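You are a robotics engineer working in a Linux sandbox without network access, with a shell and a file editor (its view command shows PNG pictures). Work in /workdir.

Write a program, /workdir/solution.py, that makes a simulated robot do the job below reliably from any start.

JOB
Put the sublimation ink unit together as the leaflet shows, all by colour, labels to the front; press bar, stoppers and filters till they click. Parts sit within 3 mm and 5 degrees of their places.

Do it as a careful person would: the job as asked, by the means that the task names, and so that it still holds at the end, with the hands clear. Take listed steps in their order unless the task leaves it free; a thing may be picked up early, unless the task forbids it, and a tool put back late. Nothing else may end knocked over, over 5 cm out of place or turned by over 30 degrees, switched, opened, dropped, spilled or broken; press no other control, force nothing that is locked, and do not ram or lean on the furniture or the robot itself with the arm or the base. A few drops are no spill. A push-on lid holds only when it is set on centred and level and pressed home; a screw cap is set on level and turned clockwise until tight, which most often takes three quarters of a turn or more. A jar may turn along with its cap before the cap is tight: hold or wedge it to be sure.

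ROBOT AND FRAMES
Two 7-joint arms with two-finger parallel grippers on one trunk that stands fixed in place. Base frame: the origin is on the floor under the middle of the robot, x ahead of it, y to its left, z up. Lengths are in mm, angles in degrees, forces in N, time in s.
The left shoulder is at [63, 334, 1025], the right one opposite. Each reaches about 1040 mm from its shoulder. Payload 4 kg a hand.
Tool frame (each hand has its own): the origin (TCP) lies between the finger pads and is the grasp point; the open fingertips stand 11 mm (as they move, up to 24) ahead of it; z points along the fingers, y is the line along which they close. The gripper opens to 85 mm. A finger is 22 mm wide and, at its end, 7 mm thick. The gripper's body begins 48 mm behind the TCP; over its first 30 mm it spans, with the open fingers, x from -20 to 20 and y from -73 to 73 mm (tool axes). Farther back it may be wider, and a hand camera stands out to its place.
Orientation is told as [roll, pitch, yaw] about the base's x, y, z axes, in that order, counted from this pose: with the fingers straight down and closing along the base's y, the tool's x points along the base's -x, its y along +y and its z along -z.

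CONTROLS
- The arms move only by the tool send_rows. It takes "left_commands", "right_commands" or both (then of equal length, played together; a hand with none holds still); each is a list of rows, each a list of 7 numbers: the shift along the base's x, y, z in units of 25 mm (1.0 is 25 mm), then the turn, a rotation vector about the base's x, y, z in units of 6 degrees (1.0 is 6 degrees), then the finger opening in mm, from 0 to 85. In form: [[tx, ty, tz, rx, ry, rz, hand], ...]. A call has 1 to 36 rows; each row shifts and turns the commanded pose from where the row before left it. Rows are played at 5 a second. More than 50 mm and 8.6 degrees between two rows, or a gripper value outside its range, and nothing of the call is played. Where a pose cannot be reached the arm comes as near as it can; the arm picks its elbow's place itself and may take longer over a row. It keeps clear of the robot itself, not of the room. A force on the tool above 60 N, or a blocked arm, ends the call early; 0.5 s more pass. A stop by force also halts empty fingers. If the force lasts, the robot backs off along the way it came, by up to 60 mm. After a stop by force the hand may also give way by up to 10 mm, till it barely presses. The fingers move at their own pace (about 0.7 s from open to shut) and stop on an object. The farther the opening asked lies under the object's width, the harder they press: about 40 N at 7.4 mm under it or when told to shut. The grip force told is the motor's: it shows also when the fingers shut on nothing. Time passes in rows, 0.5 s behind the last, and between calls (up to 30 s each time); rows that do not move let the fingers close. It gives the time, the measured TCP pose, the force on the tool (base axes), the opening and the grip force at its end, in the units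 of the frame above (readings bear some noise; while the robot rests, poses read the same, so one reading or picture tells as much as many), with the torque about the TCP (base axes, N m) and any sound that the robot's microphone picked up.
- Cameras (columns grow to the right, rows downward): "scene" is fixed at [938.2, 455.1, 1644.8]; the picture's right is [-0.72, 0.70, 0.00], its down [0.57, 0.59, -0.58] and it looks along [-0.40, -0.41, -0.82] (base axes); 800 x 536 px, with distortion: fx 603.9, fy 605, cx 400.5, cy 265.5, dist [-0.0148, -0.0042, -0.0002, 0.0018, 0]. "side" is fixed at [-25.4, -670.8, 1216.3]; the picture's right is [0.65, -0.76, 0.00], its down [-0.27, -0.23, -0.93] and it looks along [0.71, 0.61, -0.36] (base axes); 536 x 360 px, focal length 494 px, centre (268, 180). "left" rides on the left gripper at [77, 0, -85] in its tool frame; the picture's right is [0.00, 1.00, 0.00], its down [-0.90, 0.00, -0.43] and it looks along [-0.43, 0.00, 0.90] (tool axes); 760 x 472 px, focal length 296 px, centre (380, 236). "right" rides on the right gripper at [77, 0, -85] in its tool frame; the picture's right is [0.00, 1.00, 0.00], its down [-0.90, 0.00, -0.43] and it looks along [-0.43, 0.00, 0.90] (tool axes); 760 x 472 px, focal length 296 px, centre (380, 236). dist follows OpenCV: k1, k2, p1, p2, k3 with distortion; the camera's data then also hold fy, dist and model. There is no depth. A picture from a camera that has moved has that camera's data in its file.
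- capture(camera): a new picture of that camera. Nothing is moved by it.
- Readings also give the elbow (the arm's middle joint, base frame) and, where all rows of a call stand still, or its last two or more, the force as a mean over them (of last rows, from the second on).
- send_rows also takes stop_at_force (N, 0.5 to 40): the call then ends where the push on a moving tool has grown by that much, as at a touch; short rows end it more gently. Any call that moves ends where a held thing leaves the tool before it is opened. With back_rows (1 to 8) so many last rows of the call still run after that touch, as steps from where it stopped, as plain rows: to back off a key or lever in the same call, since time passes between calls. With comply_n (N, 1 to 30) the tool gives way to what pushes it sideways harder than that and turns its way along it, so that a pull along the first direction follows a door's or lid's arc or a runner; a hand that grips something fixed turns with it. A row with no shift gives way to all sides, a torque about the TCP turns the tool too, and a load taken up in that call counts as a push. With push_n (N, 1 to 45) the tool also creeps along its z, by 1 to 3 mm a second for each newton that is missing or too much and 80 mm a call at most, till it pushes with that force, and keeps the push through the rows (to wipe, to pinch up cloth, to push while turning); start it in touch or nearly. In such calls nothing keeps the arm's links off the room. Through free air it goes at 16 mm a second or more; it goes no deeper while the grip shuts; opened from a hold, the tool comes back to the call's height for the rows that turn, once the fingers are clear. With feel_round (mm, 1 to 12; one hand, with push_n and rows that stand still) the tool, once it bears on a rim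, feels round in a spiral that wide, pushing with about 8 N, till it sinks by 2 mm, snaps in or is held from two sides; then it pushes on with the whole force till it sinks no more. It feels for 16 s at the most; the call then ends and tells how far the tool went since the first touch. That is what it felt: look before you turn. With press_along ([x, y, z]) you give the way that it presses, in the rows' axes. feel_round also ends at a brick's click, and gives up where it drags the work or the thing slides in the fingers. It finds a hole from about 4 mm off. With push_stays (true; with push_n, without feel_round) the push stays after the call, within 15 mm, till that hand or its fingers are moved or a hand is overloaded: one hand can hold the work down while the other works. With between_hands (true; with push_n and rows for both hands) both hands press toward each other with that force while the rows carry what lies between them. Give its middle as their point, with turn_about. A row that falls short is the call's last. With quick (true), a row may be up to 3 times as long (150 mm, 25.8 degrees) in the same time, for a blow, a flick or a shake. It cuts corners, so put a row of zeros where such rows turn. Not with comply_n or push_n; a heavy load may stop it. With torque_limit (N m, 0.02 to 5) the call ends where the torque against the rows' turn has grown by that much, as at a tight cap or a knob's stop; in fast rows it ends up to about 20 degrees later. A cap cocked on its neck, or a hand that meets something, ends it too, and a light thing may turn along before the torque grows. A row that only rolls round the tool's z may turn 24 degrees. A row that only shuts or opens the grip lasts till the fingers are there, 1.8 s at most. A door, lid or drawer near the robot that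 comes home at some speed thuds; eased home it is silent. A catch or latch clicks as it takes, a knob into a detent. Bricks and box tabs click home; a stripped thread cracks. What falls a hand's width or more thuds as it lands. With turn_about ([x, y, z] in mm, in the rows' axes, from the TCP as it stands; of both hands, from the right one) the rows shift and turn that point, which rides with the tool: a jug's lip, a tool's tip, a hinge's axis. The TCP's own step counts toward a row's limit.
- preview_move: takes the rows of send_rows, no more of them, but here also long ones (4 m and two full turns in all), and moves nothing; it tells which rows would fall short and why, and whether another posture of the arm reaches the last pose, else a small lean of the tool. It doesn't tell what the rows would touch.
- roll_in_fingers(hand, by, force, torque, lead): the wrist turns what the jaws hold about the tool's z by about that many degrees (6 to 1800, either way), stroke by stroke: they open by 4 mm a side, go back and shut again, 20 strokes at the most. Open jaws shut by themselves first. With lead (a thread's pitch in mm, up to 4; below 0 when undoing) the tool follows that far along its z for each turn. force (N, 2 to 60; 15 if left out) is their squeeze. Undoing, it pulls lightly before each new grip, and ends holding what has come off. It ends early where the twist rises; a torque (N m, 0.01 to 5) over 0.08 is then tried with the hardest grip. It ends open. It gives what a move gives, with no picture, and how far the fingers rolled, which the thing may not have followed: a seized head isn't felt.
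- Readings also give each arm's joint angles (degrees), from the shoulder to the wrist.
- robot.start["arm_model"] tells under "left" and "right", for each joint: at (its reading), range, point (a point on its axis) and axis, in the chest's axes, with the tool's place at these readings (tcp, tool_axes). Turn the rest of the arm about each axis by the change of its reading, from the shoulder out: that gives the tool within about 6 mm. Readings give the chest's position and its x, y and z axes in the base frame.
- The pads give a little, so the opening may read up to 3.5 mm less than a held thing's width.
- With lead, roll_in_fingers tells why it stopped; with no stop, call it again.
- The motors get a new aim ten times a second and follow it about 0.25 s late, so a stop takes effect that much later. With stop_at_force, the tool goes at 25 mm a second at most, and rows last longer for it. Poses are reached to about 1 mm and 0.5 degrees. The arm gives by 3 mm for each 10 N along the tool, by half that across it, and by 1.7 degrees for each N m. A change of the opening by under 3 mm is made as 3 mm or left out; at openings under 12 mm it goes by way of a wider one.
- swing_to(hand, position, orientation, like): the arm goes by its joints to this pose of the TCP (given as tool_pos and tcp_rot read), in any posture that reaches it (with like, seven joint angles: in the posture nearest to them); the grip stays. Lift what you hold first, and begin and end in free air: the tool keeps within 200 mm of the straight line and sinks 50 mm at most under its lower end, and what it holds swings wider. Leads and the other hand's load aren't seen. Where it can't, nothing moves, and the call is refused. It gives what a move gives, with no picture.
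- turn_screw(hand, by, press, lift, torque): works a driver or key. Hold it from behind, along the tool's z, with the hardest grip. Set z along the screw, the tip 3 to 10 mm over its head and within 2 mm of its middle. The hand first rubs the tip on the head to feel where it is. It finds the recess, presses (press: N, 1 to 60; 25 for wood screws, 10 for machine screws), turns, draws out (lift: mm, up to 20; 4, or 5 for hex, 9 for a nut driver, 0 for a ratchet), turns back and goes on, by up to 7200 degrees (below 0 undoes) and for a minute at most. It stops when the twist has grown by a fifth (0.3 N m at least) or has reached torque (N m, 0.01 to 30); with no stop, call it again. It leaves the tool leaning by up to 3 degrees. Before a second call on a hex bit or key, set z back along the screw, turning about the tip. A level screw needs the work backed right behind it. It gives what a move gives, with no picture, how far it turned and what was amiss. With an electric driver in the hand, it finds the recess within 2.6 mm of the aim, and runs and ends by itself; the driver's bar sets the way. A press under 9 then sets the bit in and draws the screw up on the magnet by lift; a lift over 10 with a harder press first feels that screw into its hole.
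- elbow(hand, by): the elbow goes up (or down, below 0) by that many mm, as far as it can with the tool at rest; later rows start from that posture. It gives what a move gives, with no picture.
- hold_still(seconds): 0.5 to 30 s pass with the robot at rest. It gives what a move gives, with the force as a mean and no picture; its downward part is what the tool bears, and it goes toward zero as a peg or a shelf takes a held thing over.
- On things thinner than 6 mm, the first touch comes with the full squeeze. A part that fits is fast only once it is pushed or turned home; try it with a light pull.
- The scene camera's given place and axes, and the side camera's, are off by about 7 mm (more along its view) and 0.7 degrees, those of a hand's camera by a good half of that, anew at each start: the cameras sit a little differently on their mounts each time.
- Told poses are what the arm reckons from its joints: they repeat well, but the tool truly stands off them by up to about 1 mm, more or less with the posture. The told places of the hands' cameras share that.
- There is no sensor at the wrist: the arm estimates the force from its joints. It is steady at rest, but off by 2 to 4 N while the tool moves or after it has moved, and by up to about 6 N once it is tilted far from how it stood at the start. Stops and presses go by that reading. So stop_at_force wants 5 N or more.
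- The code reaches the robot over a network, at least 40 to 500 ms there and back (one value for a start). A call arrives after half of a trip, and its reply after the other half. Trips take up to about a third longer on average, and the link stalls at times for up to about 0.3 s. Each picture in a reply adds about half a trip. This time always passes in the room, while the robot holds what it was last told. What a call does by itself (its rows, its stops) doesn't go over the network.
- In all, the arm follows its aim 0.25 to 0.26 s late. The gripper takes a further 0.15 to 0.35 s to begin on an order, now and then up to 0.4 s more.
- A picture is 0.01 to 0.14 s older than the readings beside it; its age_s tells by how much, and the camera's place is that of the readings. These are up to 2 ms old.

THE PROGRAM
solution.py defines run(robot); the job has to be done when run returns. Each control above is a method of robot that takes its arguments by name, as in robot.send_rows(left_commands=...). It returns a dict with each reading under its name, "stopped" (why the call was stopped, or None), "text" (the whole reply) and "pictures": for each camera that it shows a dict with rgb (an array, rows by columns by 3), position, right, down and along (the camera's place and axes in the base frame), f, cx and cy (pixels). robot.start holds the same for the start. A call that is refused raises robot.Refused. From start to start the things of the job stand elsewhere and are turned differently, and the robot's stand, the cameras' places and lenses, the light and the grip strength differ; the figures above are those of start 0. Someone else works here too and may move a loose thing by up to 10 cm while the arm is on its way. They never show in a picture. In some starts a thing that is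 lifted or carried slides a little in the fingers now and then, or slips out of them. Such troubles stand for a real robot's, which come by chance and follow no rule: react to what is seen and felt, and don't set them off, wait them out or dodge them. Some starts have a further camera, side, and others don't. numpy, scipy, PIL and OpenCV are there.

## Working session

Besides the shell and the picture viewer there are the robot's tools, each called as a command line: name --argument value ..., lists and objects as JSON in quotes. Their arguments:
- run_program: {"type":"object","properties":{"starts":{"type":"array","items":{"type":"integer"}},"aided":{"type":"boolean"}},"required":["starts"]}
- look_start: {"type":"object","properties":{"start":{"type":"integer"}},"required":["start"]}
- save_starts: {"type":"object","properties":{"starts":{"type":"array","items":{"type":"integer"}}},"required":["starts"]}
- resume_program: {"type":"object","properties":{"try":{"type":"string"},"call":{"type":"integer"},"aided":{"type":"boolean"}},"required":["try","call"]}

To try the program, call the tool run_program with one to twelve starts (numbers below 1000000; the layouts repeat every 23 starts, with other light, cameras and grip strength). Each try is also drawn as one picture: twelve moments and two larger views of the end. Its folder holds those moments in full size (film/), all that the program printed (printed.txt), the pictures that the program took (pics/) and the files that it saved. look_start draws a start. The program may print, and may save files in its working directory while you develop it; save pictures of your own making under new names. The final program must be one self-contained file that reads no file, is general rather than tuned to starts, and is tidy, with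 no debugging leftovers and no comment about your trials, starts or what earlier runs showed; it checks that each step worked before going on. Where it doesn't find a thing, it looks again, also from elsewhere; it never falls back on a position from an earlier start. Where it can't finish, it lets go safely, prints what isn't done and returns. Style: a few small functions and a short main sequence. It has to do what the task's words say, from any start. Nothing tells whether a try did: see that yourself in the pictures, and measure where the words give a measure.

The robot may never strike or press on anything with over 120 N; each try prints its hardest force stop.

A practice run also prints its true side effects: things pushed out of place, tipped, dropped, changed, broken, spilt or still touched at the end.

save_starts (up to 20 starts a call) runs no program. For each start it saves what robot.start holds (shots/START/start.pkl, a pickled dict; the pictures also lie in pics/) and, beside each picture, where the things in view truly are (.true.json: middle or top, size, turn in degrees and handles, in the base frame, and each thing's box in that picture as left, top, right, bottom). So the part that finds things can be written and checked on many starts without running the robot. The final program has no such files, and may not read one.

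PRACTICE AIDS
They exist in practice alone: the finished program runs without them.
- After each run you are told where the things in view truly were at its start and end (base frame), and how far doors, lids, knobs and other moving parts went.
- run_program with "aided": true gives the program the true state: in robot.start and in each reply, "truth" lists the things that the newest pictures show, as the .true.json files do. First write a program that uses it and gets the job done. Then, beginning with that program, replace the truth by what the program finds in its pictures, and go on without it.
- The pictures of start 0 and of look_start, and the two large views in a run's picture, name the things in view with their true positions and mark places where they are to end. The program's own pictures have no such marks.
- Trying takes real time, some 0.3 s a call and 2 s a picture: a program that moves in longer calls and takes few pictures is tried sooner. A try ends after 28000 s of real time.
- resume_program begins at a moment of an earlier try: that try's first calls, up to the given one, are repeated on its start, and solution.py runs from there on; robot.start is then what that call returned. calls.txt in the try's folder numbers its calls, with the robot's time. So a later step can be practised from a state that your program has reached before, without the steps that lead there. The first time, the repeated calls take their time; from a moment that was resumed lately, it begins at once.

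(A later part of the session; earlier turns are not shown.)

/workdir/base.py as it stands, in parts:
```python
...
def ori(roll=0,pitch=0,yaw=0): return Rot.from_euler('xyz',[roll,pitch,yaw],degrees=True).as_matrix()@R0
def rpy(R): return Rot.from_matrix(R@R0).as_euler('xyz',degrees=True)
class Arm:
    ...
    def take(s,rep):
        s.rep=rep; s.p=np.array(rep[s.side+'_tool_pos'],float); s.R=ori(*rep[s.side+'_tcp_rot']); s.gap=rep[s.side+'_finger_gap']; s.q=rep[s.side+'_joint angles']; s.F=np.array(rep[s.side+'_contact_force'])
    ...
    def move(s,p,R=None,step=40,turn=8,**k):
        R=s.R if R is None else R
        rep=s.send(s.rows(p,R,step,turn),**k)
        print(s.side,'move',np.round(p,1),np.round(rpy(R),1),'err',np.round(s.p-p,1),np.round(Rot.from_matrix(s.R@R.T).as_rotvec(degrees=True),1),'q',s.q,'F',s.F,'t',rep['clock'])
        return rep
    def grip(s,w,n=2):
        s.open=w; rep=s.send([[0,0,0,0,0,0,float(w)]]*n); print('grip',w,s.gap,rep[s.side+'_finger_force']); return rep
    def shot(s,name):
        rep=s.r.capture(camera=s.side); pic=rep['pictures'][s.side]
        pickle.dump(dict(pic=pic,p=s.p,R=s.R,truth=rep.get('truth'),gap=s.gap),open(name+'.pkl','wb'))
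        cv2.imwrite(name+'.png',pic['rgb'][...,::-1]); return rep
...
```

View /workdir/v/a.png

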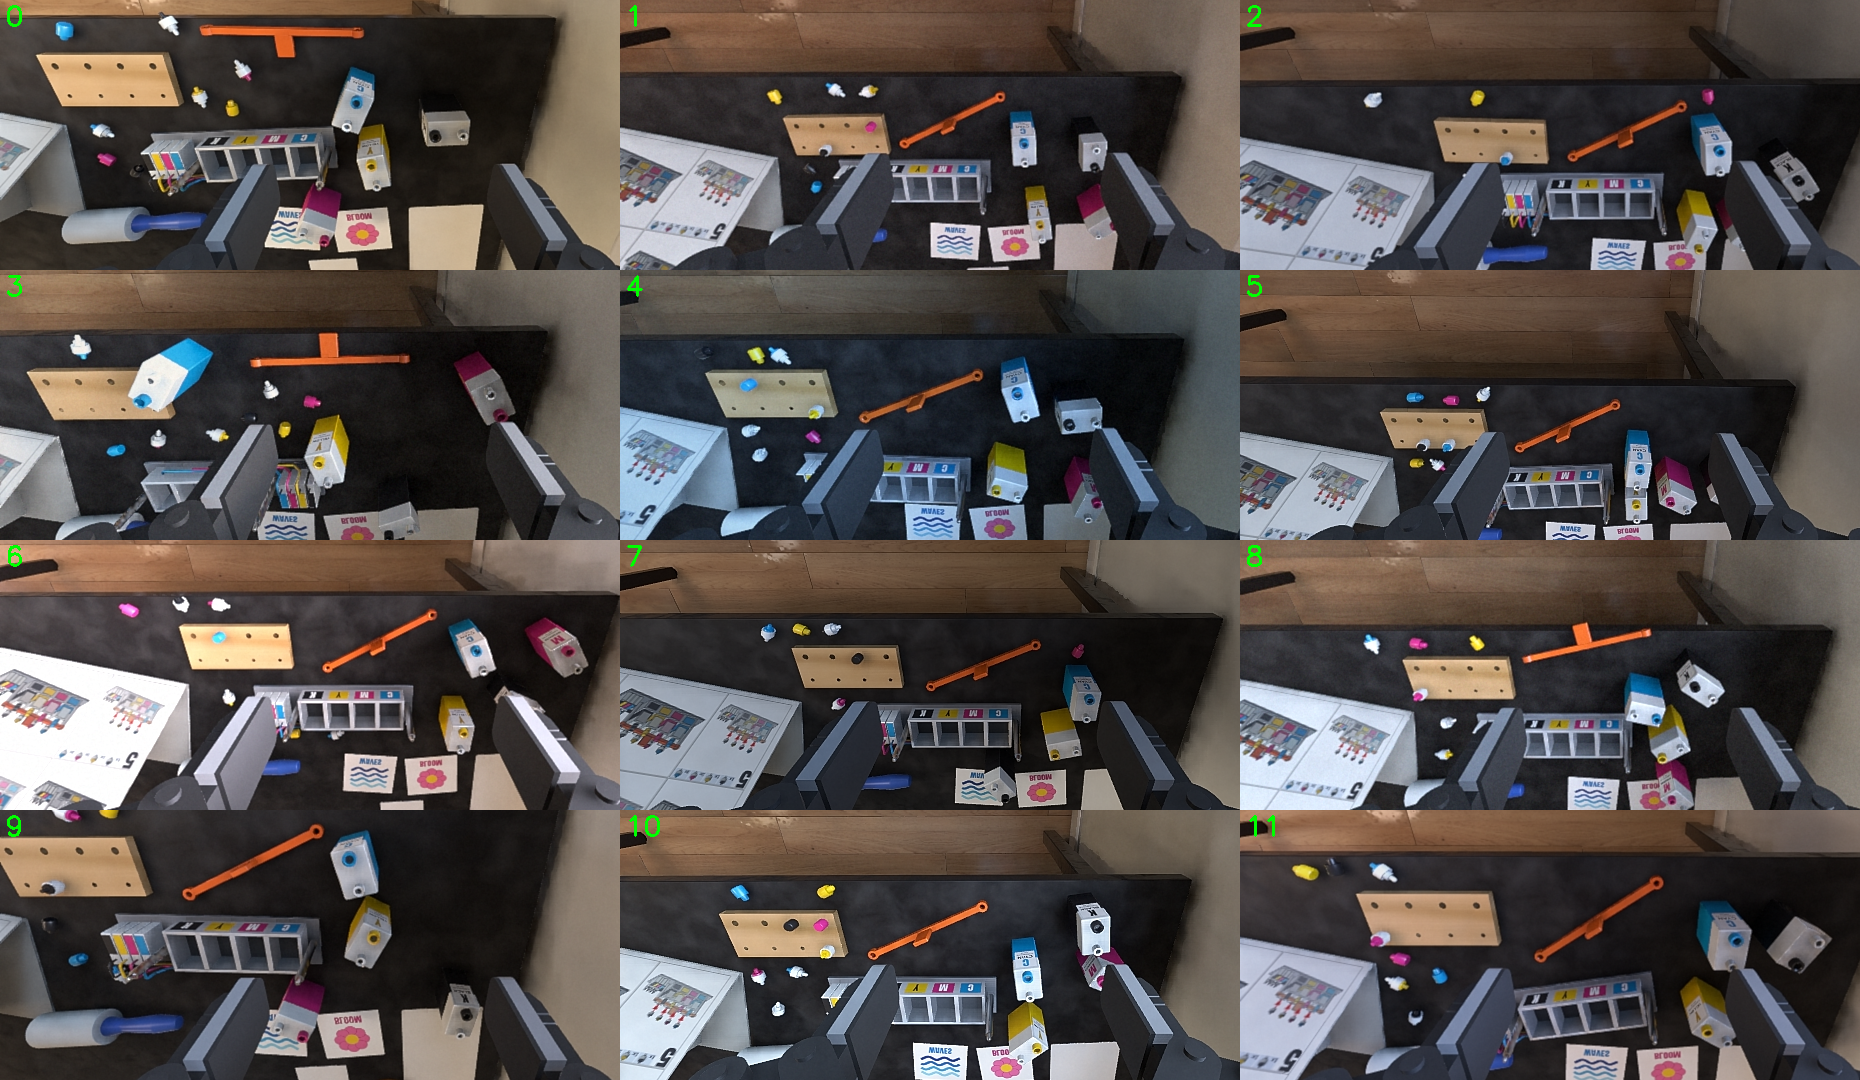

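View /workdir/v/b.png

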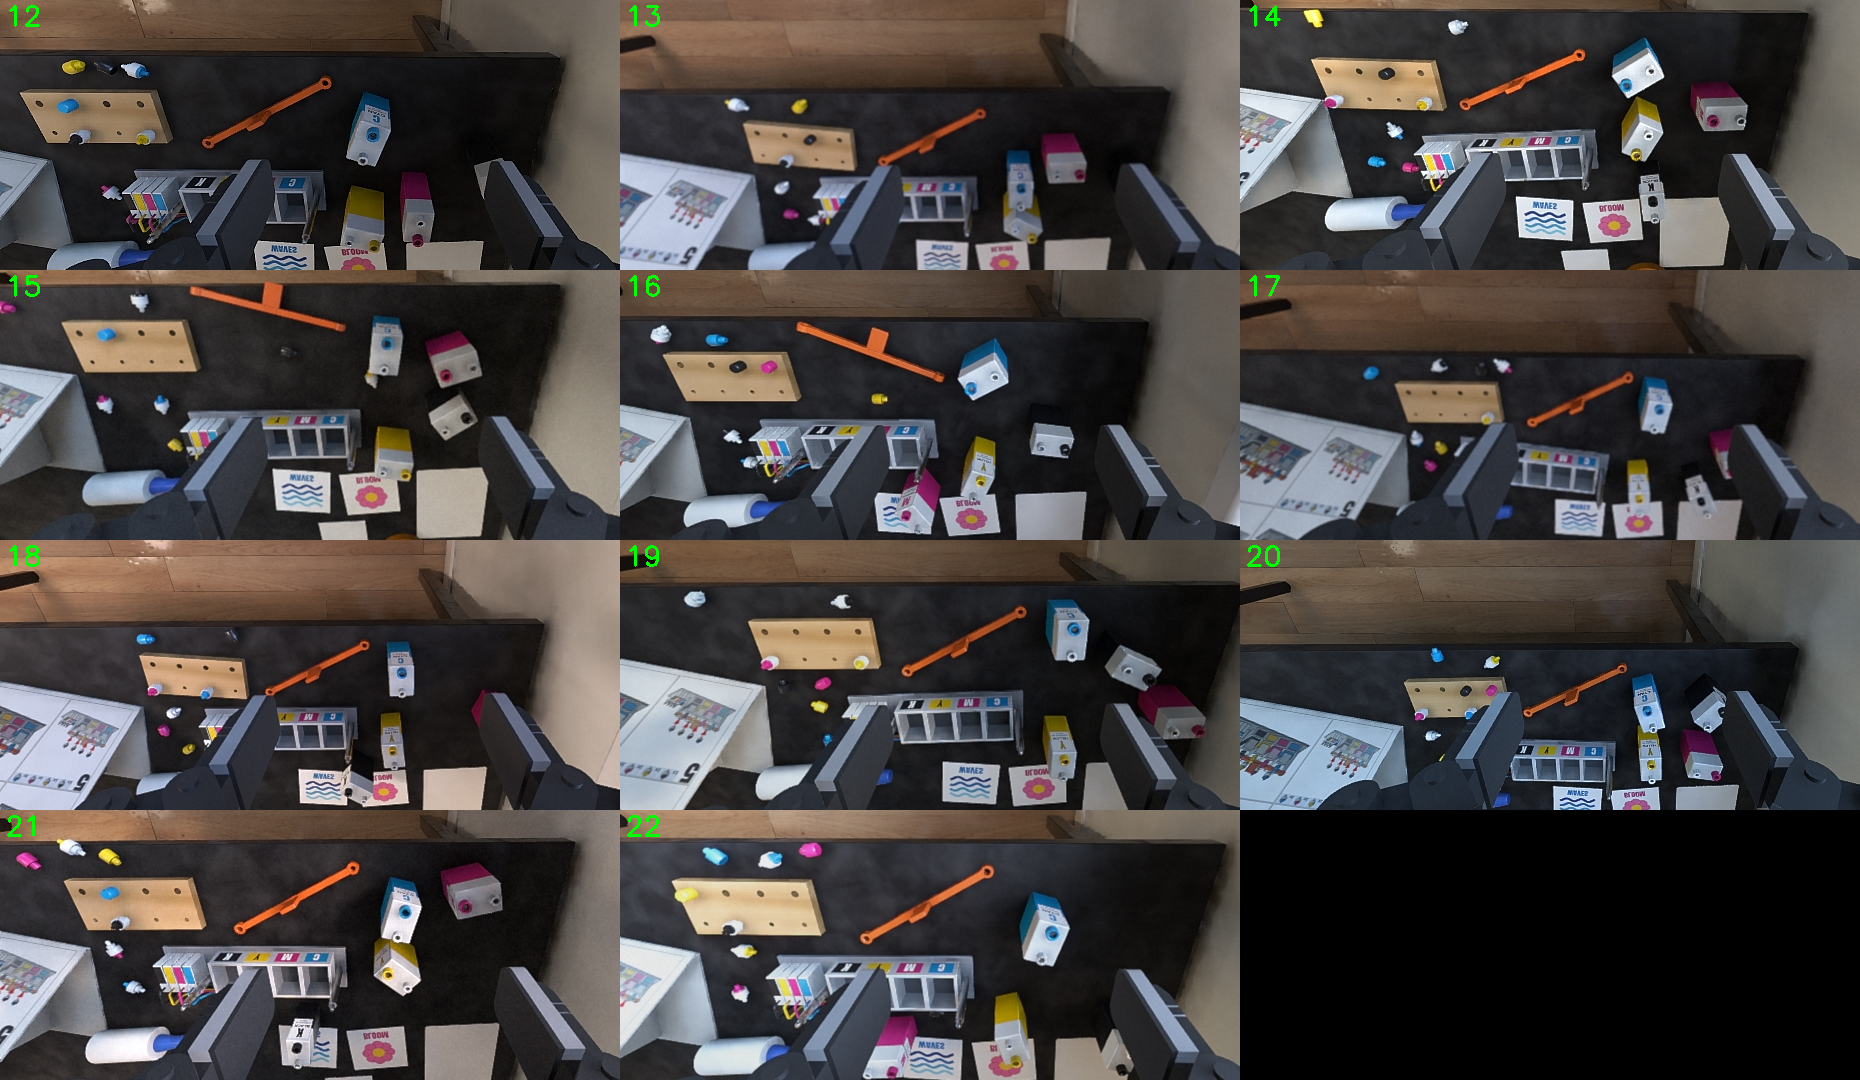

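```bash
cd /workdir; cat > exp.py <<'E'
import time
def run(robot):
    L=Arm(robot,'left');Rr=Arm(robot,'right')
    t=time.time(); r=robot.preview_move(left_commands=[[14,0,-8,0,0,0,85],[0,0,0,0,0,10,85],[0,0,0,0,0,-30,85]]); print({k:v for k,v in r.items() if k!='truth'},time.time()-t)
    t=time.time(); r=robot.preview_move(left_commands=[[4,0,-4,0,0,0,85]]); print({k:v for k,v in r.items() if k!='truth'},time.time()-t)
    Rr.move([450,-330,1100],ori())
    k=0
    def view(tg,d,*a):
        nonlocal k
        R=ori(*a); c=np.array(tg,float)-d*(R@np.array([-.431,0,.902])); p=c-R@np.array([77,0,-85.])
        print('want',p)
        try:
            rep=robot.swing_to(hand='left',position=[float(v) for v in p],orientation=[float(v) for v in rpy(R)]); L.take(rep); print(k,L.p,rpy(L.R),L.q,rep['clock'],rep['stopped'])
            if k==0: print(rep['text'])
        except robot.Refused as e: print('refused',e); return
        L.shot('v%02d'%k); k+=1
    view([640,60,780],300,0,0,0)
    view([640,60,780],300,0,0,-60)
    view([640,60,780],300,0,0,-120)
    view([640,60,780],300,0,0,170)
    view([640,60,780],300,0,0,90)
    view([640,60,780],300,0,0,30)
    view([691,60,800],260,0,-40,0)
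    view([691,60,800],260,0,-40,-60)
    view([691,60,800],230,0,-25,180) 
    view([691,60,800],230,0,25,180) 
    view([585,225,848],190,0,25,180) 
    view([585,225,848],190,0,25,0) 
    view([585,225,848],190,0,-40,0) 
    view([575,108,770],220,0,25,180) 
    view([575,108,770],220,0,-30,20) 
    view([540,-40,770],220,0,0,0) 
    L.move([540,-40,830],ori(0,0,0)); L.shot('v20')
    L.move([520,-40,810],ori(0,20,0)); L.shot('v21')
    L.move([540,-40,810],ori(0,-30,0)); L.shot('v22')
    L.move([540,-40,1000],ori(0,0,0));
    for w in (60,40,20,10,0):
        L.grip(w,6); L.shot('g%02d'%w)
E
cat base.py exp.py > solution.py
```

```text
(no output)
```

run_program --starts '[1]' --aided true

```text
start 1: the program ran to its end; ended at 111 s after 51 calls; force stops 0; side effects: none; picture: runs/005_start1/film.png
truly, at the start (base frame, mm): ink tank holder middle [691.0, 38.0, 808.0], turned -90.0 degrees; cyan ink tank middle [585.0, 225.0, 804.0], turned -86.0 degrees; magenta ink tank middle [738.0, 364.0, 804.0], turned -138.0 degrees; yellow ink tank middle [742.0, 257.0, 804.0], turned -81.0 degrees; black ink tank middle [595.0, 327.0, 804.0], turned 96.0 degrees; retaining bar middle [575.0, 108.0, 779.0], turned -62.0 degrees; cyan fill stopper middle [715.0, -152.0, 767.0], turned -28.0 degrees; magenta fill stopper middle [579.0, -20.0, 775.0], turned -89.0 degrees; yellow fill stopper middle [532.0, -167.0, 767.0], turned 11.0 degrees; black fill stopper middle [673.0, -150.0, 767.0], turned 40.0 degrees; cyan air filter middle [519.0, -68.0, 768.0], turned 50.0 degrees; magenta air filter middle [752.0, -84.0, 768.0], turned 117.0 degrees; yellow air filter middle [521.0, -17.0, 768.0], turned -72.0 degrees; black air filter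 middle [623.0, -103.0, 780.0], turned -89.0 degrees; leaflet middle [693.0, -435.0, 893.0], turned -104.0 degrees; plug block middle [601.0, -83.0, 766.0], turned -89.0 degrees
truly, at the end (base frame, mm): ink tank holder middle [692.0, 8.0, 808.0], turned -90.0 degrees; cyan ink tank middle [585.0, 225.0, 804.0], turned -86.0 degrees; magenta ink tank middle [738.0, 364.0, 804.0], turned -138.0 degrees; yellow ink tank middle [742.0, 257.0, 804.0], turned -81.0 degrees; black ink tank middle [595.0, 327.0, 804.0], turned 96.0 degrees; retaining bar middle [575.0, 108.0, 779.0], turned -62.0 degrees; cyan fill stopper middle [715.0, -152.0, 767.0], turned -28.0 degrees; magenta fill stopper middle [579.0, -20.0, 775.0], turned -89.0 degrees; yellow fill stopper middle [532.0, -167.0, 767.0], turned 11.0 degrees; black fill stopper middle [673.0, -150.0, 767.0], turned 40.0 degrees; cyan air filter middle [519.0, -68.0, 768.0], turned 50.0 degrees; magenta air filter middle [752.0, -84.0, 768.0], turned 117.0 degrees; yellow air filter middle [521.0, -17.0, 768.0], turned -72.0 degrees; black air filter middle [623.0, -103.0, 780.0], turned -89.0 degrees; plug block middle [601.0, -83.0, 766.0], turned -89.0 degrees; lint roller middle [822.0, -140.0, 786.0], turned -86.0 degrees
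8  50.91820031 965.6       ]
3 [690.9  51.  965.5] [ 0.000e+00 -1.000e-01  1.699e+02] [25.0, 67.1, 24.5, 6.5, -23.6, 107.0, -12.1] 25.3 None
want [640.    7.7 965.6]
4 [640.   8. 966.] [ 0.   0.  90.2] [25.1, 57.1, -16.2, 30.5, 13.6, 93.4, 56.5] 29.7 None
want [594.70687138  33.85       965.6       ]
5 [594.9  34.4 965.9] [-3.18055468e-15  1.00000000e-01  3.00000000e+01] [17.9, 48.3, -28.2, 52.0, 20.7, 83.8, 110.2] 33.2 None
want [568.03287842  60.         892.00283154]
6 [567.6  60.4 891.8] [  0.1 -40.3  -0.2] [40.7, 32.0, -0.5, 111.7, 82.4, 25.6, 65.0] 37.2 None
want [629.51643921 166.49265112 892.00283154]
7 [629.5 166.4 892.5] [  0.1 -39.9 -59.9] [-14.1, 39.4, -20.0, 99.0, 133.7, -30.3, 98.6] 40.9 None
want [762.81042366  60.         901.63390947]
refused it found no way there; nothing moved
want [659.30275899  60.         920.33899373]
8 [659.5  60.1 920.8] [  0.   25.  179.9] [51.5, 42.9, 39.4, 80.6, 157.1, -41.7, 168.5] 45.4 None
want [552.92607963 225.         928.35346994]
9 [553.3 225.2 928.4] [ -0.2  25.  179.7] [65.9, 37.4, 76.0, 113.7, 121.1, -42.1, -140.3] 61.7 None
want [617.07392037 225.         928.35346994]
10 [616.9 225.3 928.1] [ 0.1 24.8  0.1] [13.9, 65.2, 27.9, 25.1, 153.8, -117.1, -2.8] 69.5 None
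want [525.73004895 225.         911.02768759]
11 [525.6 224.8 911.5] [ -0.3 -39.9   0.1] [11.8, 19.2, -11.4, 132.0, 117.5, 19.3, 45.6] 77.3 None
want [543.20858915 108.         880.34261279]
12 [543.6 107.7 880.4] [ -0.2  25.1 179.9] [38.7, 29.1, 9.1, 108.6, 23.0, 22.7, -51.3] 83.0 None
want [507.19875987  83.32236675 859.33192181]
13 [507.3  83.6 859.3] [ 1.59027734e-15 -2.99000000e+01  2.03000000e+01] [30.8, 35.6, -20.0, 107.9, 62.9, 44.6, 64.2] 89.6 None
want [522.18 -40.   883.44]
14 [522.2 -40.4 883.7] [ 0.3 -0.1  0.1] [20.2, 52.9, -42.0, 65.8, 34.2, 73.1, 120.0] 93.3 None
left move [540 -40 830] [0. 0. 0.] err [ 0.1 -0.4 -0.6] [-0.1  0.2  0.1] q [19.9, 58.0, -40.3, 65.5, 35.9, 68.4, 120.8] F [ 0.   0.8 -0.3] t 94.4
left move [520 -40 810] [ 0. 20.  0.] err [-1.3  0.5  0.4] [-0.6 -0.2 -0.1] q [19.9, 70.0, -44.0, 45.3, 26.8, 88.7, 131.8] F [ 0.2 -0.9 -0.5] t 95.9
left move [540 -40 810] [  0. -30.   0.] err [ 1.1  0.4 -0.1] [0.3 0.3 0.3] q [42.8, 45.6, -9.1, 95.5, 60.2, 33.3, 81.5] F [-1.3  0.6  0.6] t 98.2
left move [ 540  -40 1000] [0. 0. 0.] err [-0.3 -0.8 -0.1] [-0.2 -0.3 -0.3] q [25.1, 47.5, -34.1, 48.9, 24.5, 88.8, 130.2] F [ 0.4 -0.5  0.7] t 100.0
grip 60 60.5 0.0
grip 40 40.5 0.0
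grip 20 20.5 0.1
grip 10 10.5 0.1
grip 0 0.0 21.7
```

```bash
cd /workdir; head -c 2200 runs/005_start1/printed.txt; python3 -c "
import cv2,numpy as np,pickle,glob
d='runs/005_start1/'
for f in sorted(glob.glob(d+'v*.pkl')):
    print(f[-7:],[t['centre'] for t in pickle.load(open(f,'rb'))['truth'] if 'holder' in t['name']],end=' ')
r=lambda n:cv2.imread(d+n+'.png')
cv2.imwrite('v/b.png',np.vstack([np.hstack([r('v08'),r('v09')]),np.hstack([r('v11'),r('v13')]),np.hstack([r('v20'),r('g20')])]))
"
```

```text
{'stopped': None, 'text': 'left hand would fall short: row 1, 2, 3 (row 1: joint 4 at its end (1 is at the shoulder); short by 16.0 mm and 0.0 degrees; no clear posture reaches the last pose from here; it does with the tool turned by [4.0, -14.0, 0.0] degrees about the base axes)', 'left hand would fall short': 'row 1, 2, 3 (row 1: joint 4 at its end (1 is at the shoulder); short by 16.0 mm and 0.0 degrees; no clear posture reaches the last pose from here; it does with the tool turned by [4.0, -14.0, 0.0] degrees about the base axes)', 'pictures': {}} 2.2212328910827637
{'stopped': None, 'text': 'every row is in reach', 'every row is in reach': '', 'pictures': {}} 0.15988850593566895
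right move [ 450 -330 1100] [0. 0. 0.] err [-0.3  0.1  0.4] [ 0.1 -0.1  0. ] q [-44.7, 20.0, -63.3, 83.5, 17.7, 87.2, 162.0] F [-1.1  1.4 -1. ] t 1.5
want [587.7  60.  965.6]
0 [587.9  59.6 965.3] [0.2 0.3 0.2] [10.1, 48.8, -42.1, 56.8, 30.5, 84.2, 135.3] 3.8 None
clock: 3.8
left_tool_pos: [587.9, 59.6, 965.3]
left_tcp_rot: [0.2, 0.3, 0.2]
left_contact_force: [-0.5, 0.2, -0.3]
left_torque: [-0.02, -0.05, -0.06]
left_finger_gap: 85.2
left_finger_force: 0.1
left_joint angles: [10.1, 48.8, -42.1, 56.8, 30.5, 84.2, 135.3]
left_elbow: [370.1, 282.0, 1305.0]
right_tool_pos: [449.8, -329.6, 1100.0]
right_tcp_rot: [0.0, -0.1, 0.0]
right_contact_force: [-1.3, 1.5, -0.7]
right_torque: [-0.17, -0.2, 0.18]
right_finger_gap: 85.2
right_finger_force: 0.1
right_joint angles: [-44.5, 20.0, -63.2, 83.5, 17.8, 87.3, 161.9]
right_elbow: [153.0, -434.0, 1422.0]
chest position: [0.1, 0.2, 1024.9]
chest axes: [[1.0, -0.0001, 0.0], [0.0001, 1.0, -0.0001], [0.0, 0.0001, 1.0]]
want [613.85       105.29312862 965.6       ]
1 [613.5 105.5 965.7] [ -0.2  -0.2 -60.2] [37.7, 45.8, 37.1, 58.1, -26.1, 83.3, -126.4] 17.8 None
want [666.15       105.29312862 965.6       ]
2 [665.6 105.7 965.5] [-1.000e-01 -1.000e-01 -1.197e+02] [19.4, 52.2, -2.5, 39.3, 1.9, 88.6, -81.3] 20.9 None
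want [691.50544548  50.91820031 965.6       ]
3 [690.9  51.  965.5] [ 0.000e+00 -1.000e-01  1.699e+02] [25.0, 67.1, 24.5, 6.5, -23.6, 107.0, -12.1] 25.3 None
want [640.    7.7 965.6]
4 [640.   8. 966.] [ 0.   0.  90.2] [25.1, 57.1, -16.2, 3v00.pkl [[691.0, 38.0, 808.0]] v01.pkl [[691.0, 38.0, 808.0]] v02.pkl [[691.0, 38.0, 808.0]] v03.pkl [[691.0, 38.0, 808.0]] v04.pkl [[691.0, 38.0, 808.0]] v05.pkl [[691.0, 38.0, 808.0]] v06.pkl [[691.0, 38.0, 808.0]] v07.pkl [[692.0, 8.0, 808.0]] v08.pkl [[692.0, 8.0, 808.0]] v09.pkl [[692.0, 8.0, 808.0]] v10.pkl [[692.0, 8.0, 808.0]] v11.pkl [[692.0, 8.0, 808.0]] v12.pkl [[692.0, 8.0, 808.0]] v13.pkl [[692.0, 8.0, 808.0]] v14.pkl [[692.0, 8.0, 808.0]] v20.pkl [[692.0, 8.0, 808.0]] v21.pkl [[692.0, 8.0, 808.0]] v22.pkl [[692.0, 8.0, 808.0]] 
```

View /workdir/v/b.png

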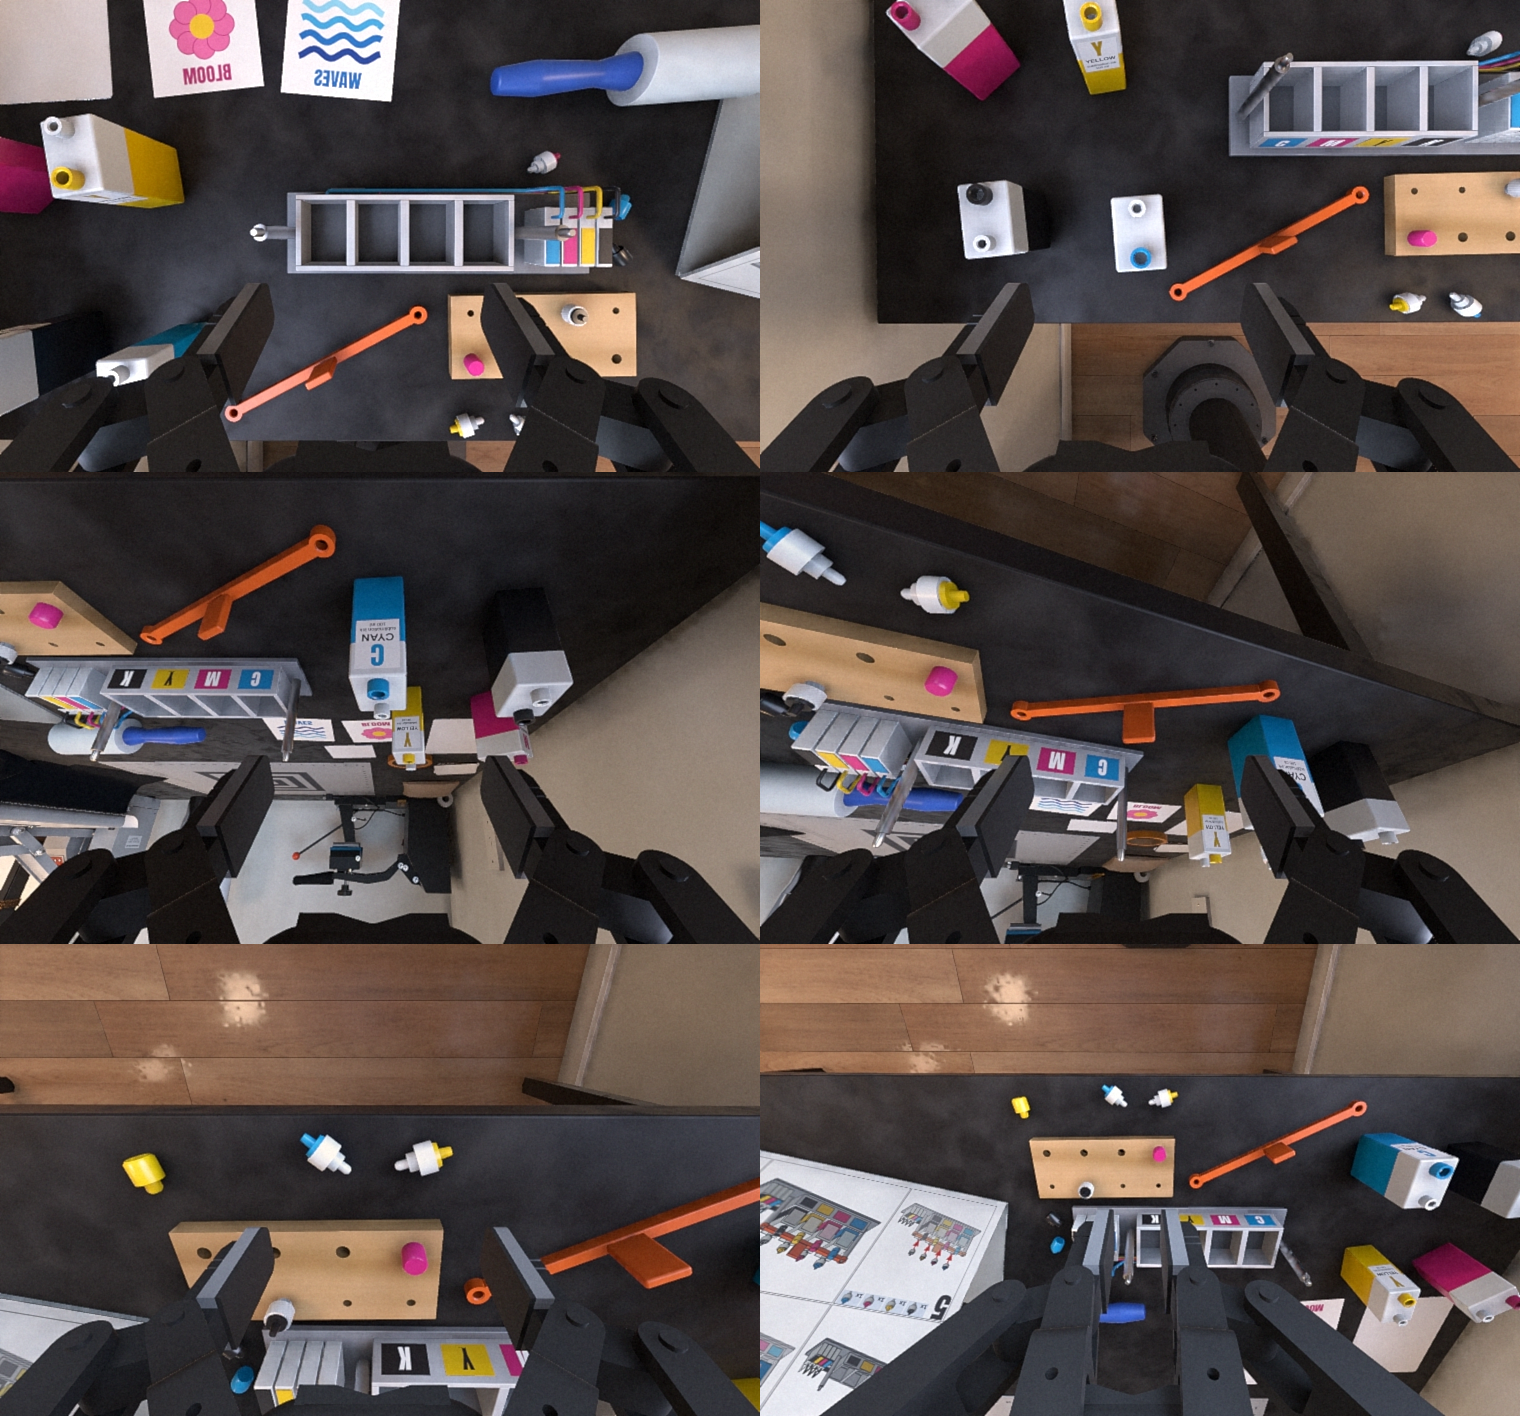

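```bash
cd /workdir; cat > off.py <<'E'
import numpy as np, cv2, pickle, glob, itertools
from scipy.spatial.transform import Rotation as Rot
from scipy.optimize import least_squares
def load(f): return pickle.load(open(f,'rb'))
def cam(pic,m=np.zeros(6)):
    R=np.array([pic['right'],pic['down'],pic['along']]).T
    u,_,vt=np.linalg.svd(R); R=u@vt
    return np.array(pic['position'])+R@m[:3], R@Rot.from_rotvec(m[3:6],degrees=True).as_matrix()
def proj(pic,m,X):
    c,R=cam(pic,m); P=(np.asarray(X,float)-c)@R
    return P[...,:2]/P[...,2:]*pic['f']+[pic['cx']-.5,pic['cy']-.5]
def rays(pic,m,uv):
    c,R=cam(pic,m); uv=np.asarray(uv,float); d=np.c_[(uv-[pic['cx']-.5,pic['cy']-.5])/pic['f'],np.ones(len(uv))]@R.T
    return c,d/np.linalg.norm(d,axis=1)[:,None]
def onplane(pic,m,uv,z):
    c,d=rays(pic,m,uv); return c+d*((z-c[2])/d[:,2])[:,None]
def matches(pics):
    s=cv2.SIFT_create(contrastThreshold=.015); F=[]
    for p in pics:
        g=cv2.cvtColor(p['rgb'],cv2.COLOR_RGB2GRAY); g=(255*(g/255)**.7).astype(np.uint8)
        k,d=s.detectAndCompute(g,None); F.append((np.array([a.pt for a in k])-.25,d))
    M=[]
    for i,j in itertools.combinations(range(len(pics)),2):
        mm=[a for a,b in cv2.BFMatcher().knnMatch(F[i][1],F[j][1],k=2) if a.distance<.7*b.distance]
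        if len(mm)<5: continue
        a=F[i][0][[x.queryIdx for x in mm]]; b=F[j][0][[x.trainIdx for x in mm]]
        ok=np.linalg.norm(a-b,axis=1)>3
        if ok.sum()>4: M.append((i,j,a[ok],b[ok]))
    return M
def epi(pics,M,m,dp=None):
    out=[]
    for i,j,a,b in M:
        c1,d1=rays(pics[i],m+(0 if dp is None else dp[i]),a); c2,d2=rays(pics[j],m+(0 if dp is None else dp[j]),b)
        t=c2-c1; n1=np.cross(t,d1); n2=np.cross(t,d2)
        out.append((n1*d2).sum(1)/np.sqrt((n1**2).sum(1)+(n2**2).sum(1))*295)
    return np.concatenate(out)
def calib(pics):
    M=matches(pics); m=np.zeros(6)
    for sc in (4,1.5,.5):
        r=least_squares(lambda m:np.r_[epi(pics,M,m),m/[4,4,4,.4,.4,.4]*.3],m,loss='cauchy',f_scale=sc); m=r.x
    e=epi(pics,M,m); print('n',len(e),'inl',(abs(e)<1.5).sum(),'med',np.median(abs(e)),m.round(2))
    return m,M
if __name__=='__main__':
    fs=sorted(glob.glob('runs/005_start1/v*.pkl')); P=[load(f)['pic'] for f in fs]
    calib(P[:7]); calib(P[7:]); calib(P[:3]);calib(P[3:6]); m,M=calib(P)
    n=len(P)
    f=lambda x:np.r_[epi(P,M,x[:6],x[6:].reshape(n,6)),(x[6:].reshape(n,6)/[.5,.5,.5,.1,.1,.1]).ravel()*.3]
    r=least_squares(f,np.r_[m,np.zeros(6*n)],loss='cauchy',f_scale=.5)
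    np.set_printoptions(suppress=True,linewidth=150)
    print(r.x[:6].round(2)); print(r.x[6:].reshape(n,6).round(2)); print(np.median(abs(r.fun)))
    pickle.dump({f[-7:-4]:r.x[:6]+d for f,d in zip(fs,r.x[6:].reshape(n,6))},open('m5.pkl','wb'))
E
time python3 off.py
```

```text
n 1178 inl 369 med 22.243569749512417 [ 3.02  4.7   4.82  0.12 -0.52  0.46]
n 2275 inl 545 med 44.44741584243855 [ 0.01  1.17 -0.35 -0.01  0.01  0.06]
n 166 inl 63 med 14.958817173701874 [ 2.67 39.65 -0.07  0.17 -0.56 -0.21]
n 207 inl 59 med 25.005408173506538 [ 1.98  0.5  -0.1   0.19 -0.28 -0.21]
n 7110 inl 1621 med 38.40046643378501 [ 0.01  1.59 -0.09  0.01  0.02  0.01]
[ 1.66  1.99  0.1   0.09 -0.23 -0.12]
[[ -0.75   1.24  -0.34   0.16  -0.03   0.03]
 [ -0.07  -2.44   0.33  -0.32   0.13   0.01]
 [  0.24  -0.22  -0.07   0.09   0.03  -0.04]
 [ -0.01  -0.74   0.73   0.03  -0.11   0.01]
 [  0.36  -3.01   0.11  -0.52  -0.08   0.  ]
 [  0.37   0.82   0.12   0.08  -0.06   0.03]
 [ -0.7   -0.34   0.39  -0.06   0.15   0.05]
 [  0.34 -10.18   0.15  -1.23  -0.02  -0.07]
 [ -0.13   0.05   0.31  -0.16  -0.11   0.06]
 [ -0.82   0.31   0.57   0.04   0.13   0.14]
 [ -2.88  -2.12   0.09  -0.08   0.4   -0.27]
 [  0.28  -0.1   -0.21   0.04  -0.1    0.09]
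 [  0.25  -0.09  -0.28   0.13  -0.05   0.03]
 [  0.28   0.06  -0.26   0.06   0.08  -0.18]
 [ -0.15   0.34  -0.31  -0.06  -0.02  -0.05]
 [ -0.38   0.33  -0.27  -0.08   0.08  -0.01]
 [ -0.14  -0.3   -0.29  -0.36   0.02  -0.03]
 [  0.67   0.9   -0.39   0.11  -0.01  -0.02]]
36.75316592967367
real	3m3.770s
user	3m23.063s
sys	0m0.851s
```

```bash
cd /workdir; cat > cal1.py <<'E'
from off import *
np.set_printoptions(suppress=True,linewidth=150,precision=2)
fs=sorted(glob.glob('runs/005_start1/v*.pkl')); P=[load(f)['pic'] for f in fs]
a=np.radians(1.2); H=np.array([[601+dx*np.cos(a)-dy*np.sin(a),-83+dx*np.sin(a)+dy*np.cos(a),772] for dx in(-21,21) for dy in (-63,-21,21,63)])
H=H[[0,1,2,4,6,7]]
m=np.zeros(6)
for it in range(3):
  obs=[]
  for k,p in enumerate(P):
    g=cv2.cvtColor(p['rgb'],cv2.COLOR_RGB2GRAY).astype(float)
    for h,X in enumerate(H):
        u=proj(p,m,X); 
        if not(15<u[0]<745 and 15<u[1]<457): continue
        # rectified patch
        s=np.arange(-11,11.1,.25); G=X+np.stack([*np.meshgrid(s,s),np.zeros((len(s),)*2)],-1)
        uv=proj(p,m,G).astype(np.float32); pa=cv2.remap(p['rgb'],uv[...,0],uv[...,1],cv2.INTER_LINEAR).astype(float)
        r=pa[...,0]; bg=np.median(r)
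        if bg<150 or (r<.75*bg).mean()>.2 or np.median(pa[...,0]-pa[...,2])<30: continue
        w=(r<.72*bg)
        n,lab,st,ce=cv2.connectedComponentsWithStats(w.astype(np.uint8))
        if n!=2 or st[1,4]<200 or abs(st[1,2]-st[1,3])>4: continue
        c=X+np.r_[ce[1]*.25-11,0]; obs.append((k,h,proj(p,m,c),np.sqrt(st[1,4]/np.pi)*.5))
  def f(x):
    return np.r_[np.concatenate([proj(P[k],x[:6],x[6:].reshape(-1,3)[h])-u for k,h,u,_ in obs]),x[:6]/[4,4,4,.4,.4,.4]*.3]
  r=least_squares(f,np.r_[m,H.ravel()],loss='soft_l1',f_scale=.5); m=r.x[:6]; H=r.x[6:].reshape(-1,3)
  print(len(obs),m,np.std(r.fun))
print(H); print([np.mean([d for k,h,u,d in obs if h==i]).round(2) for i in range(6)])
for k in range(len(P)):
    e=[r.fun[2*i:2*i+2] for i,o in enumerate(obs) if o[0]==k]
    if e: print(fs[k][-7:-4],len(e),np.mean(e,0),np.std(e,0))
pickle.dump(m,open('m5.pkl','wb'))
E
time python3 cal1.py
```

```text
67 [ 1.8   2.48 -0.55  0.21 -0.28  0.03] 0.47851806932642393
69 [ 1.78  2.44 -0.55  0.21 -0.27  0.02] 0.47669214353434003
69 [ 1.79  2.44 -0.54  0.21 -0.27  0.02] 0.47629736863402855
[[ 581.33 -146.05  771.9 ]
 [ 580.61 -103.54  772.23]
 [ 580.02  -61.78  772.4 ]
 [ 623.33 -145.27  772.03]
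 [ 622.    -61.1   772.45]
 [ 621.32  -19.14  772.47]]
[np.float64(8.29), np.float64(8.36), np.float64(8.51), np.float64(5.64), np.float64(5.61), np.float64(5.69)]
v00 6 [-1.27  0.13] [0.12 0.08]
v01 3 [ 0.36 -0.1 ] [0.06 0.02]
v02 6 [0.4  0.01] [0.08 0.09]
v03 6 [-0.53 -0.31] [0.12 0.14]
v04 4 [ 0.01 -0.03] [0.04 0.11]
v05 6 [0.25 0.22] [0.16 0.06]
v06 5 [-0.18 -0.13] [0.12 0.15]
v07 2 [-0.17  1.04] [0.02 0.06]
v08 2 [-0.66  1.01] [0.06 0.05]
v09 3 [-0.2  0.8] [0.04 0.03]
v10 3 [ 0.51 -0.6 ] [0.04 0.01]
v11 2 [-0.84 -0.07] [0.13 0.08]
v12 6 [ 0.51 -0.23] [0.15 0.09]
v13 3 [0.63 0.41] [0.03 0.01]
v14 4 [-0.32  0.12] [0.08 0.12]
v20 3 [-0.24 -0.52] [0.06 0.03]
v21 1 [-0.1   0.11] [0. 0.]
v22 4 [ 0.47 -0.01] [0.26 0.3 ]
real	0m3.516s
user	0m2.755s
sys	0m0.292s
```

```bash
cd /workdir; cat > rect.py <<'E'
from off import *
def rect(pic,m,o,u,v,ur,vr,s=6,grid=10,gam=.8):
    U=np.arange(ur[0],ur[1],1/s); V=np.arange(vr[1],vr[0],-1/s)
    G=np.array(o)+U[None,:,None]*np.array(u)+V[:,None,None]*np.array(v)
    uv=proj(pic,m,G).astype(np.float32); im=cv2.remap(pic['rgb'],uv[...,0],uv[...,1],cv2.INTER_CUBIC)[...,::-1]
    im=(255*(im/255.)**gam).astype(np.uint8).copy()
    for x in range(int(np.ceil(ur[0]/grid))*grid,int(ur[1]),grid):
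        for y in range(int(np.ceil(vr[0]/grid))*grid,int(vr[1]),grid):
            cv2.circle(im,(round((x-ur[0])*s),round((vr[1]-y)*s)),1,(0,255,0),-1)
        cv2.putText(im,str(x),(round((x-ur[0])*s)-10,12),0,.4,(0,255,0),1)
    for y in range(int(np.ceil(vr[0]/grid))*grid,int(vr[1]),grid): cv2.putText(im,str(y),(0,round((vr[1]-y)*s)+4),0,.4,(0,255,0),1)
    return im
E
python3 -c "
from rect import *
m=load('m5.pkl'); P=lambda n:load(f'runs/005_start1/{n}.pkl')['pic']
A=[rect(P('v08'),m,[692,8,z],[0,-1,0],[1,0,0],(-150,150),(-45,45),5) for z in (763,798)]
A+=[rect(P('v09'),m,[692,8,798],[0,-1,0],[1,0,0],(-150,150),(-45,45),5)]
A+=[rect(P('v07'),m,[692,8,760],[0,-1,0],[0,0,1],(-150,150),(-5,105),5)]
cv2.imwrite('v/a.png',np.vstack(A))
"
```

```text
(no output)
```

View /workdir/v/a.png

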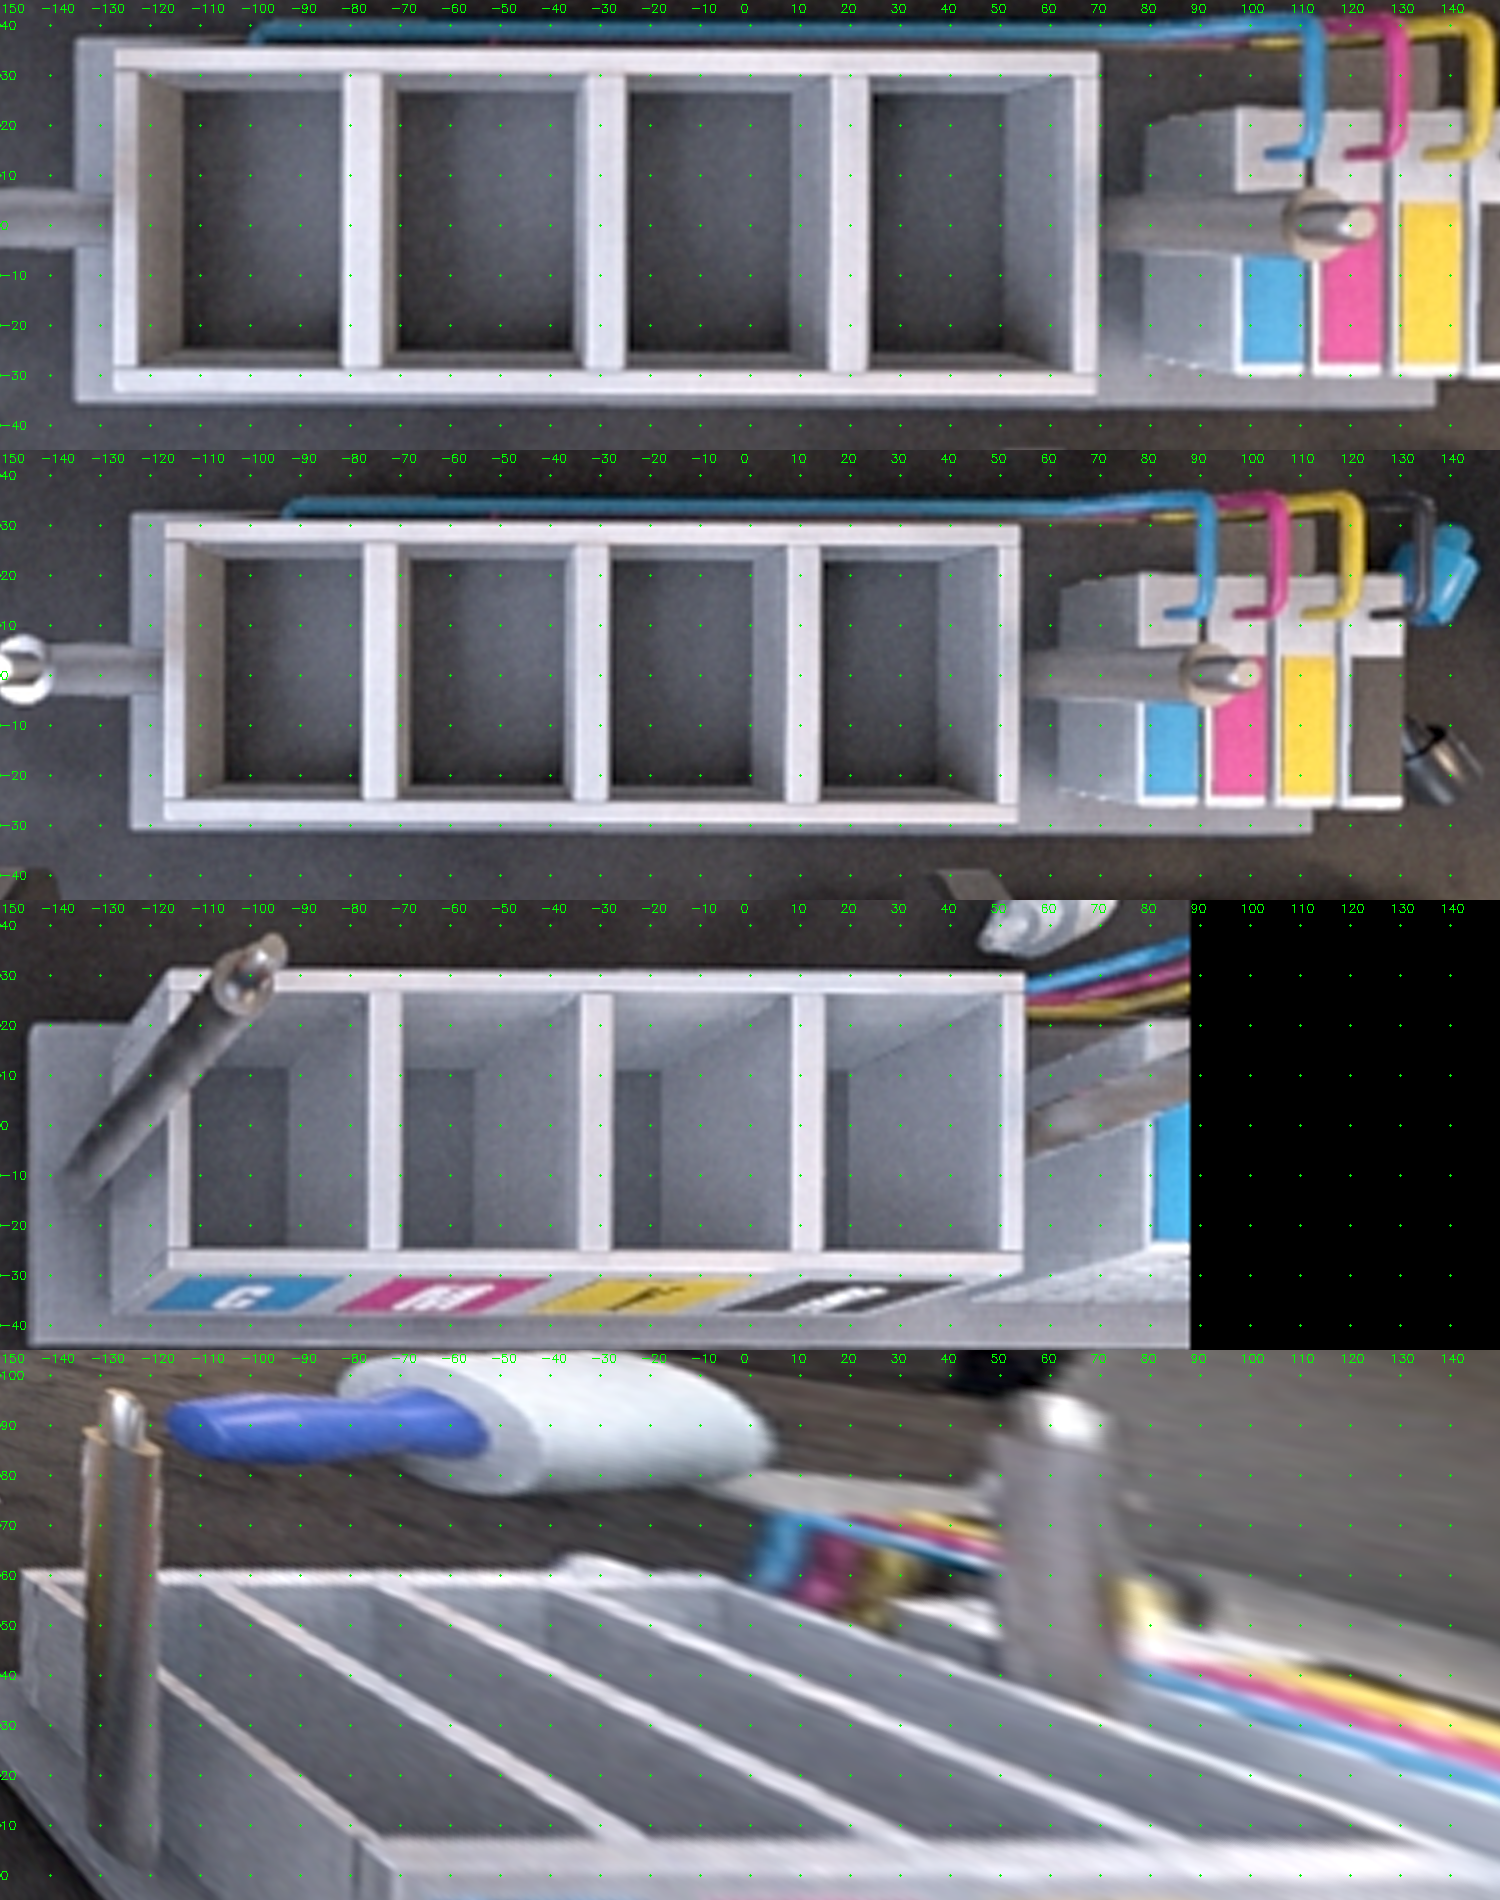

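```bash
cd /workdir; python3 -c "
from rect import *
m=load('m5.pkl'); P=lambda n:load(f'runs/005_start1/{n}.pkl')['pic']
def ax(a): a=np.radians(a); return [np.cos(a),np.sin(a),0],[-np.sin(a),np.cos(a),0]
A=[rect(P('v09'),m,[585,225,z],*ax(-86),(-25,25),(-32,32),7,5) for z in (841,848)]
u,v=ax(-86)
A+=[rect(P('v11'),m,np.array([585,225,760])-25*np.array(v),u,[0,0,1],(-25,25),(30,94),7,5)]
A+=[rect(P('v11'),m,np.array([585,225,760])-15*np.array(v),u,[0,0,1],(-25,25),(40,104),7,5)]
A=np.hstack(A)
B=rect(P('v12'),m,[575,108,770],*ax(-62),(-110,110),(-15,15),6)
C=rect(P('v13'),m,[575,108,760],ax(-62)[0],[0,0,1],(-110,110),(-10,45),6)
D=[rect(P('v20'),m,c,*ax(a),(-21,21),(-21,21),11,5) for c,a in (([519,-68,768.5],50),([521,-17,768.5],-72),([532,-167,767],11))]
W=A.shape[1]; pad=lambda i:np.pad(i,((0,0),(0,W-i.shape[1]),(0,0)))
cv2.imwrite('v/a.png',np.vstack([A,pad(B),pad(C),pad(np.hstack(D))]))
"
```

```text
(no output)
```

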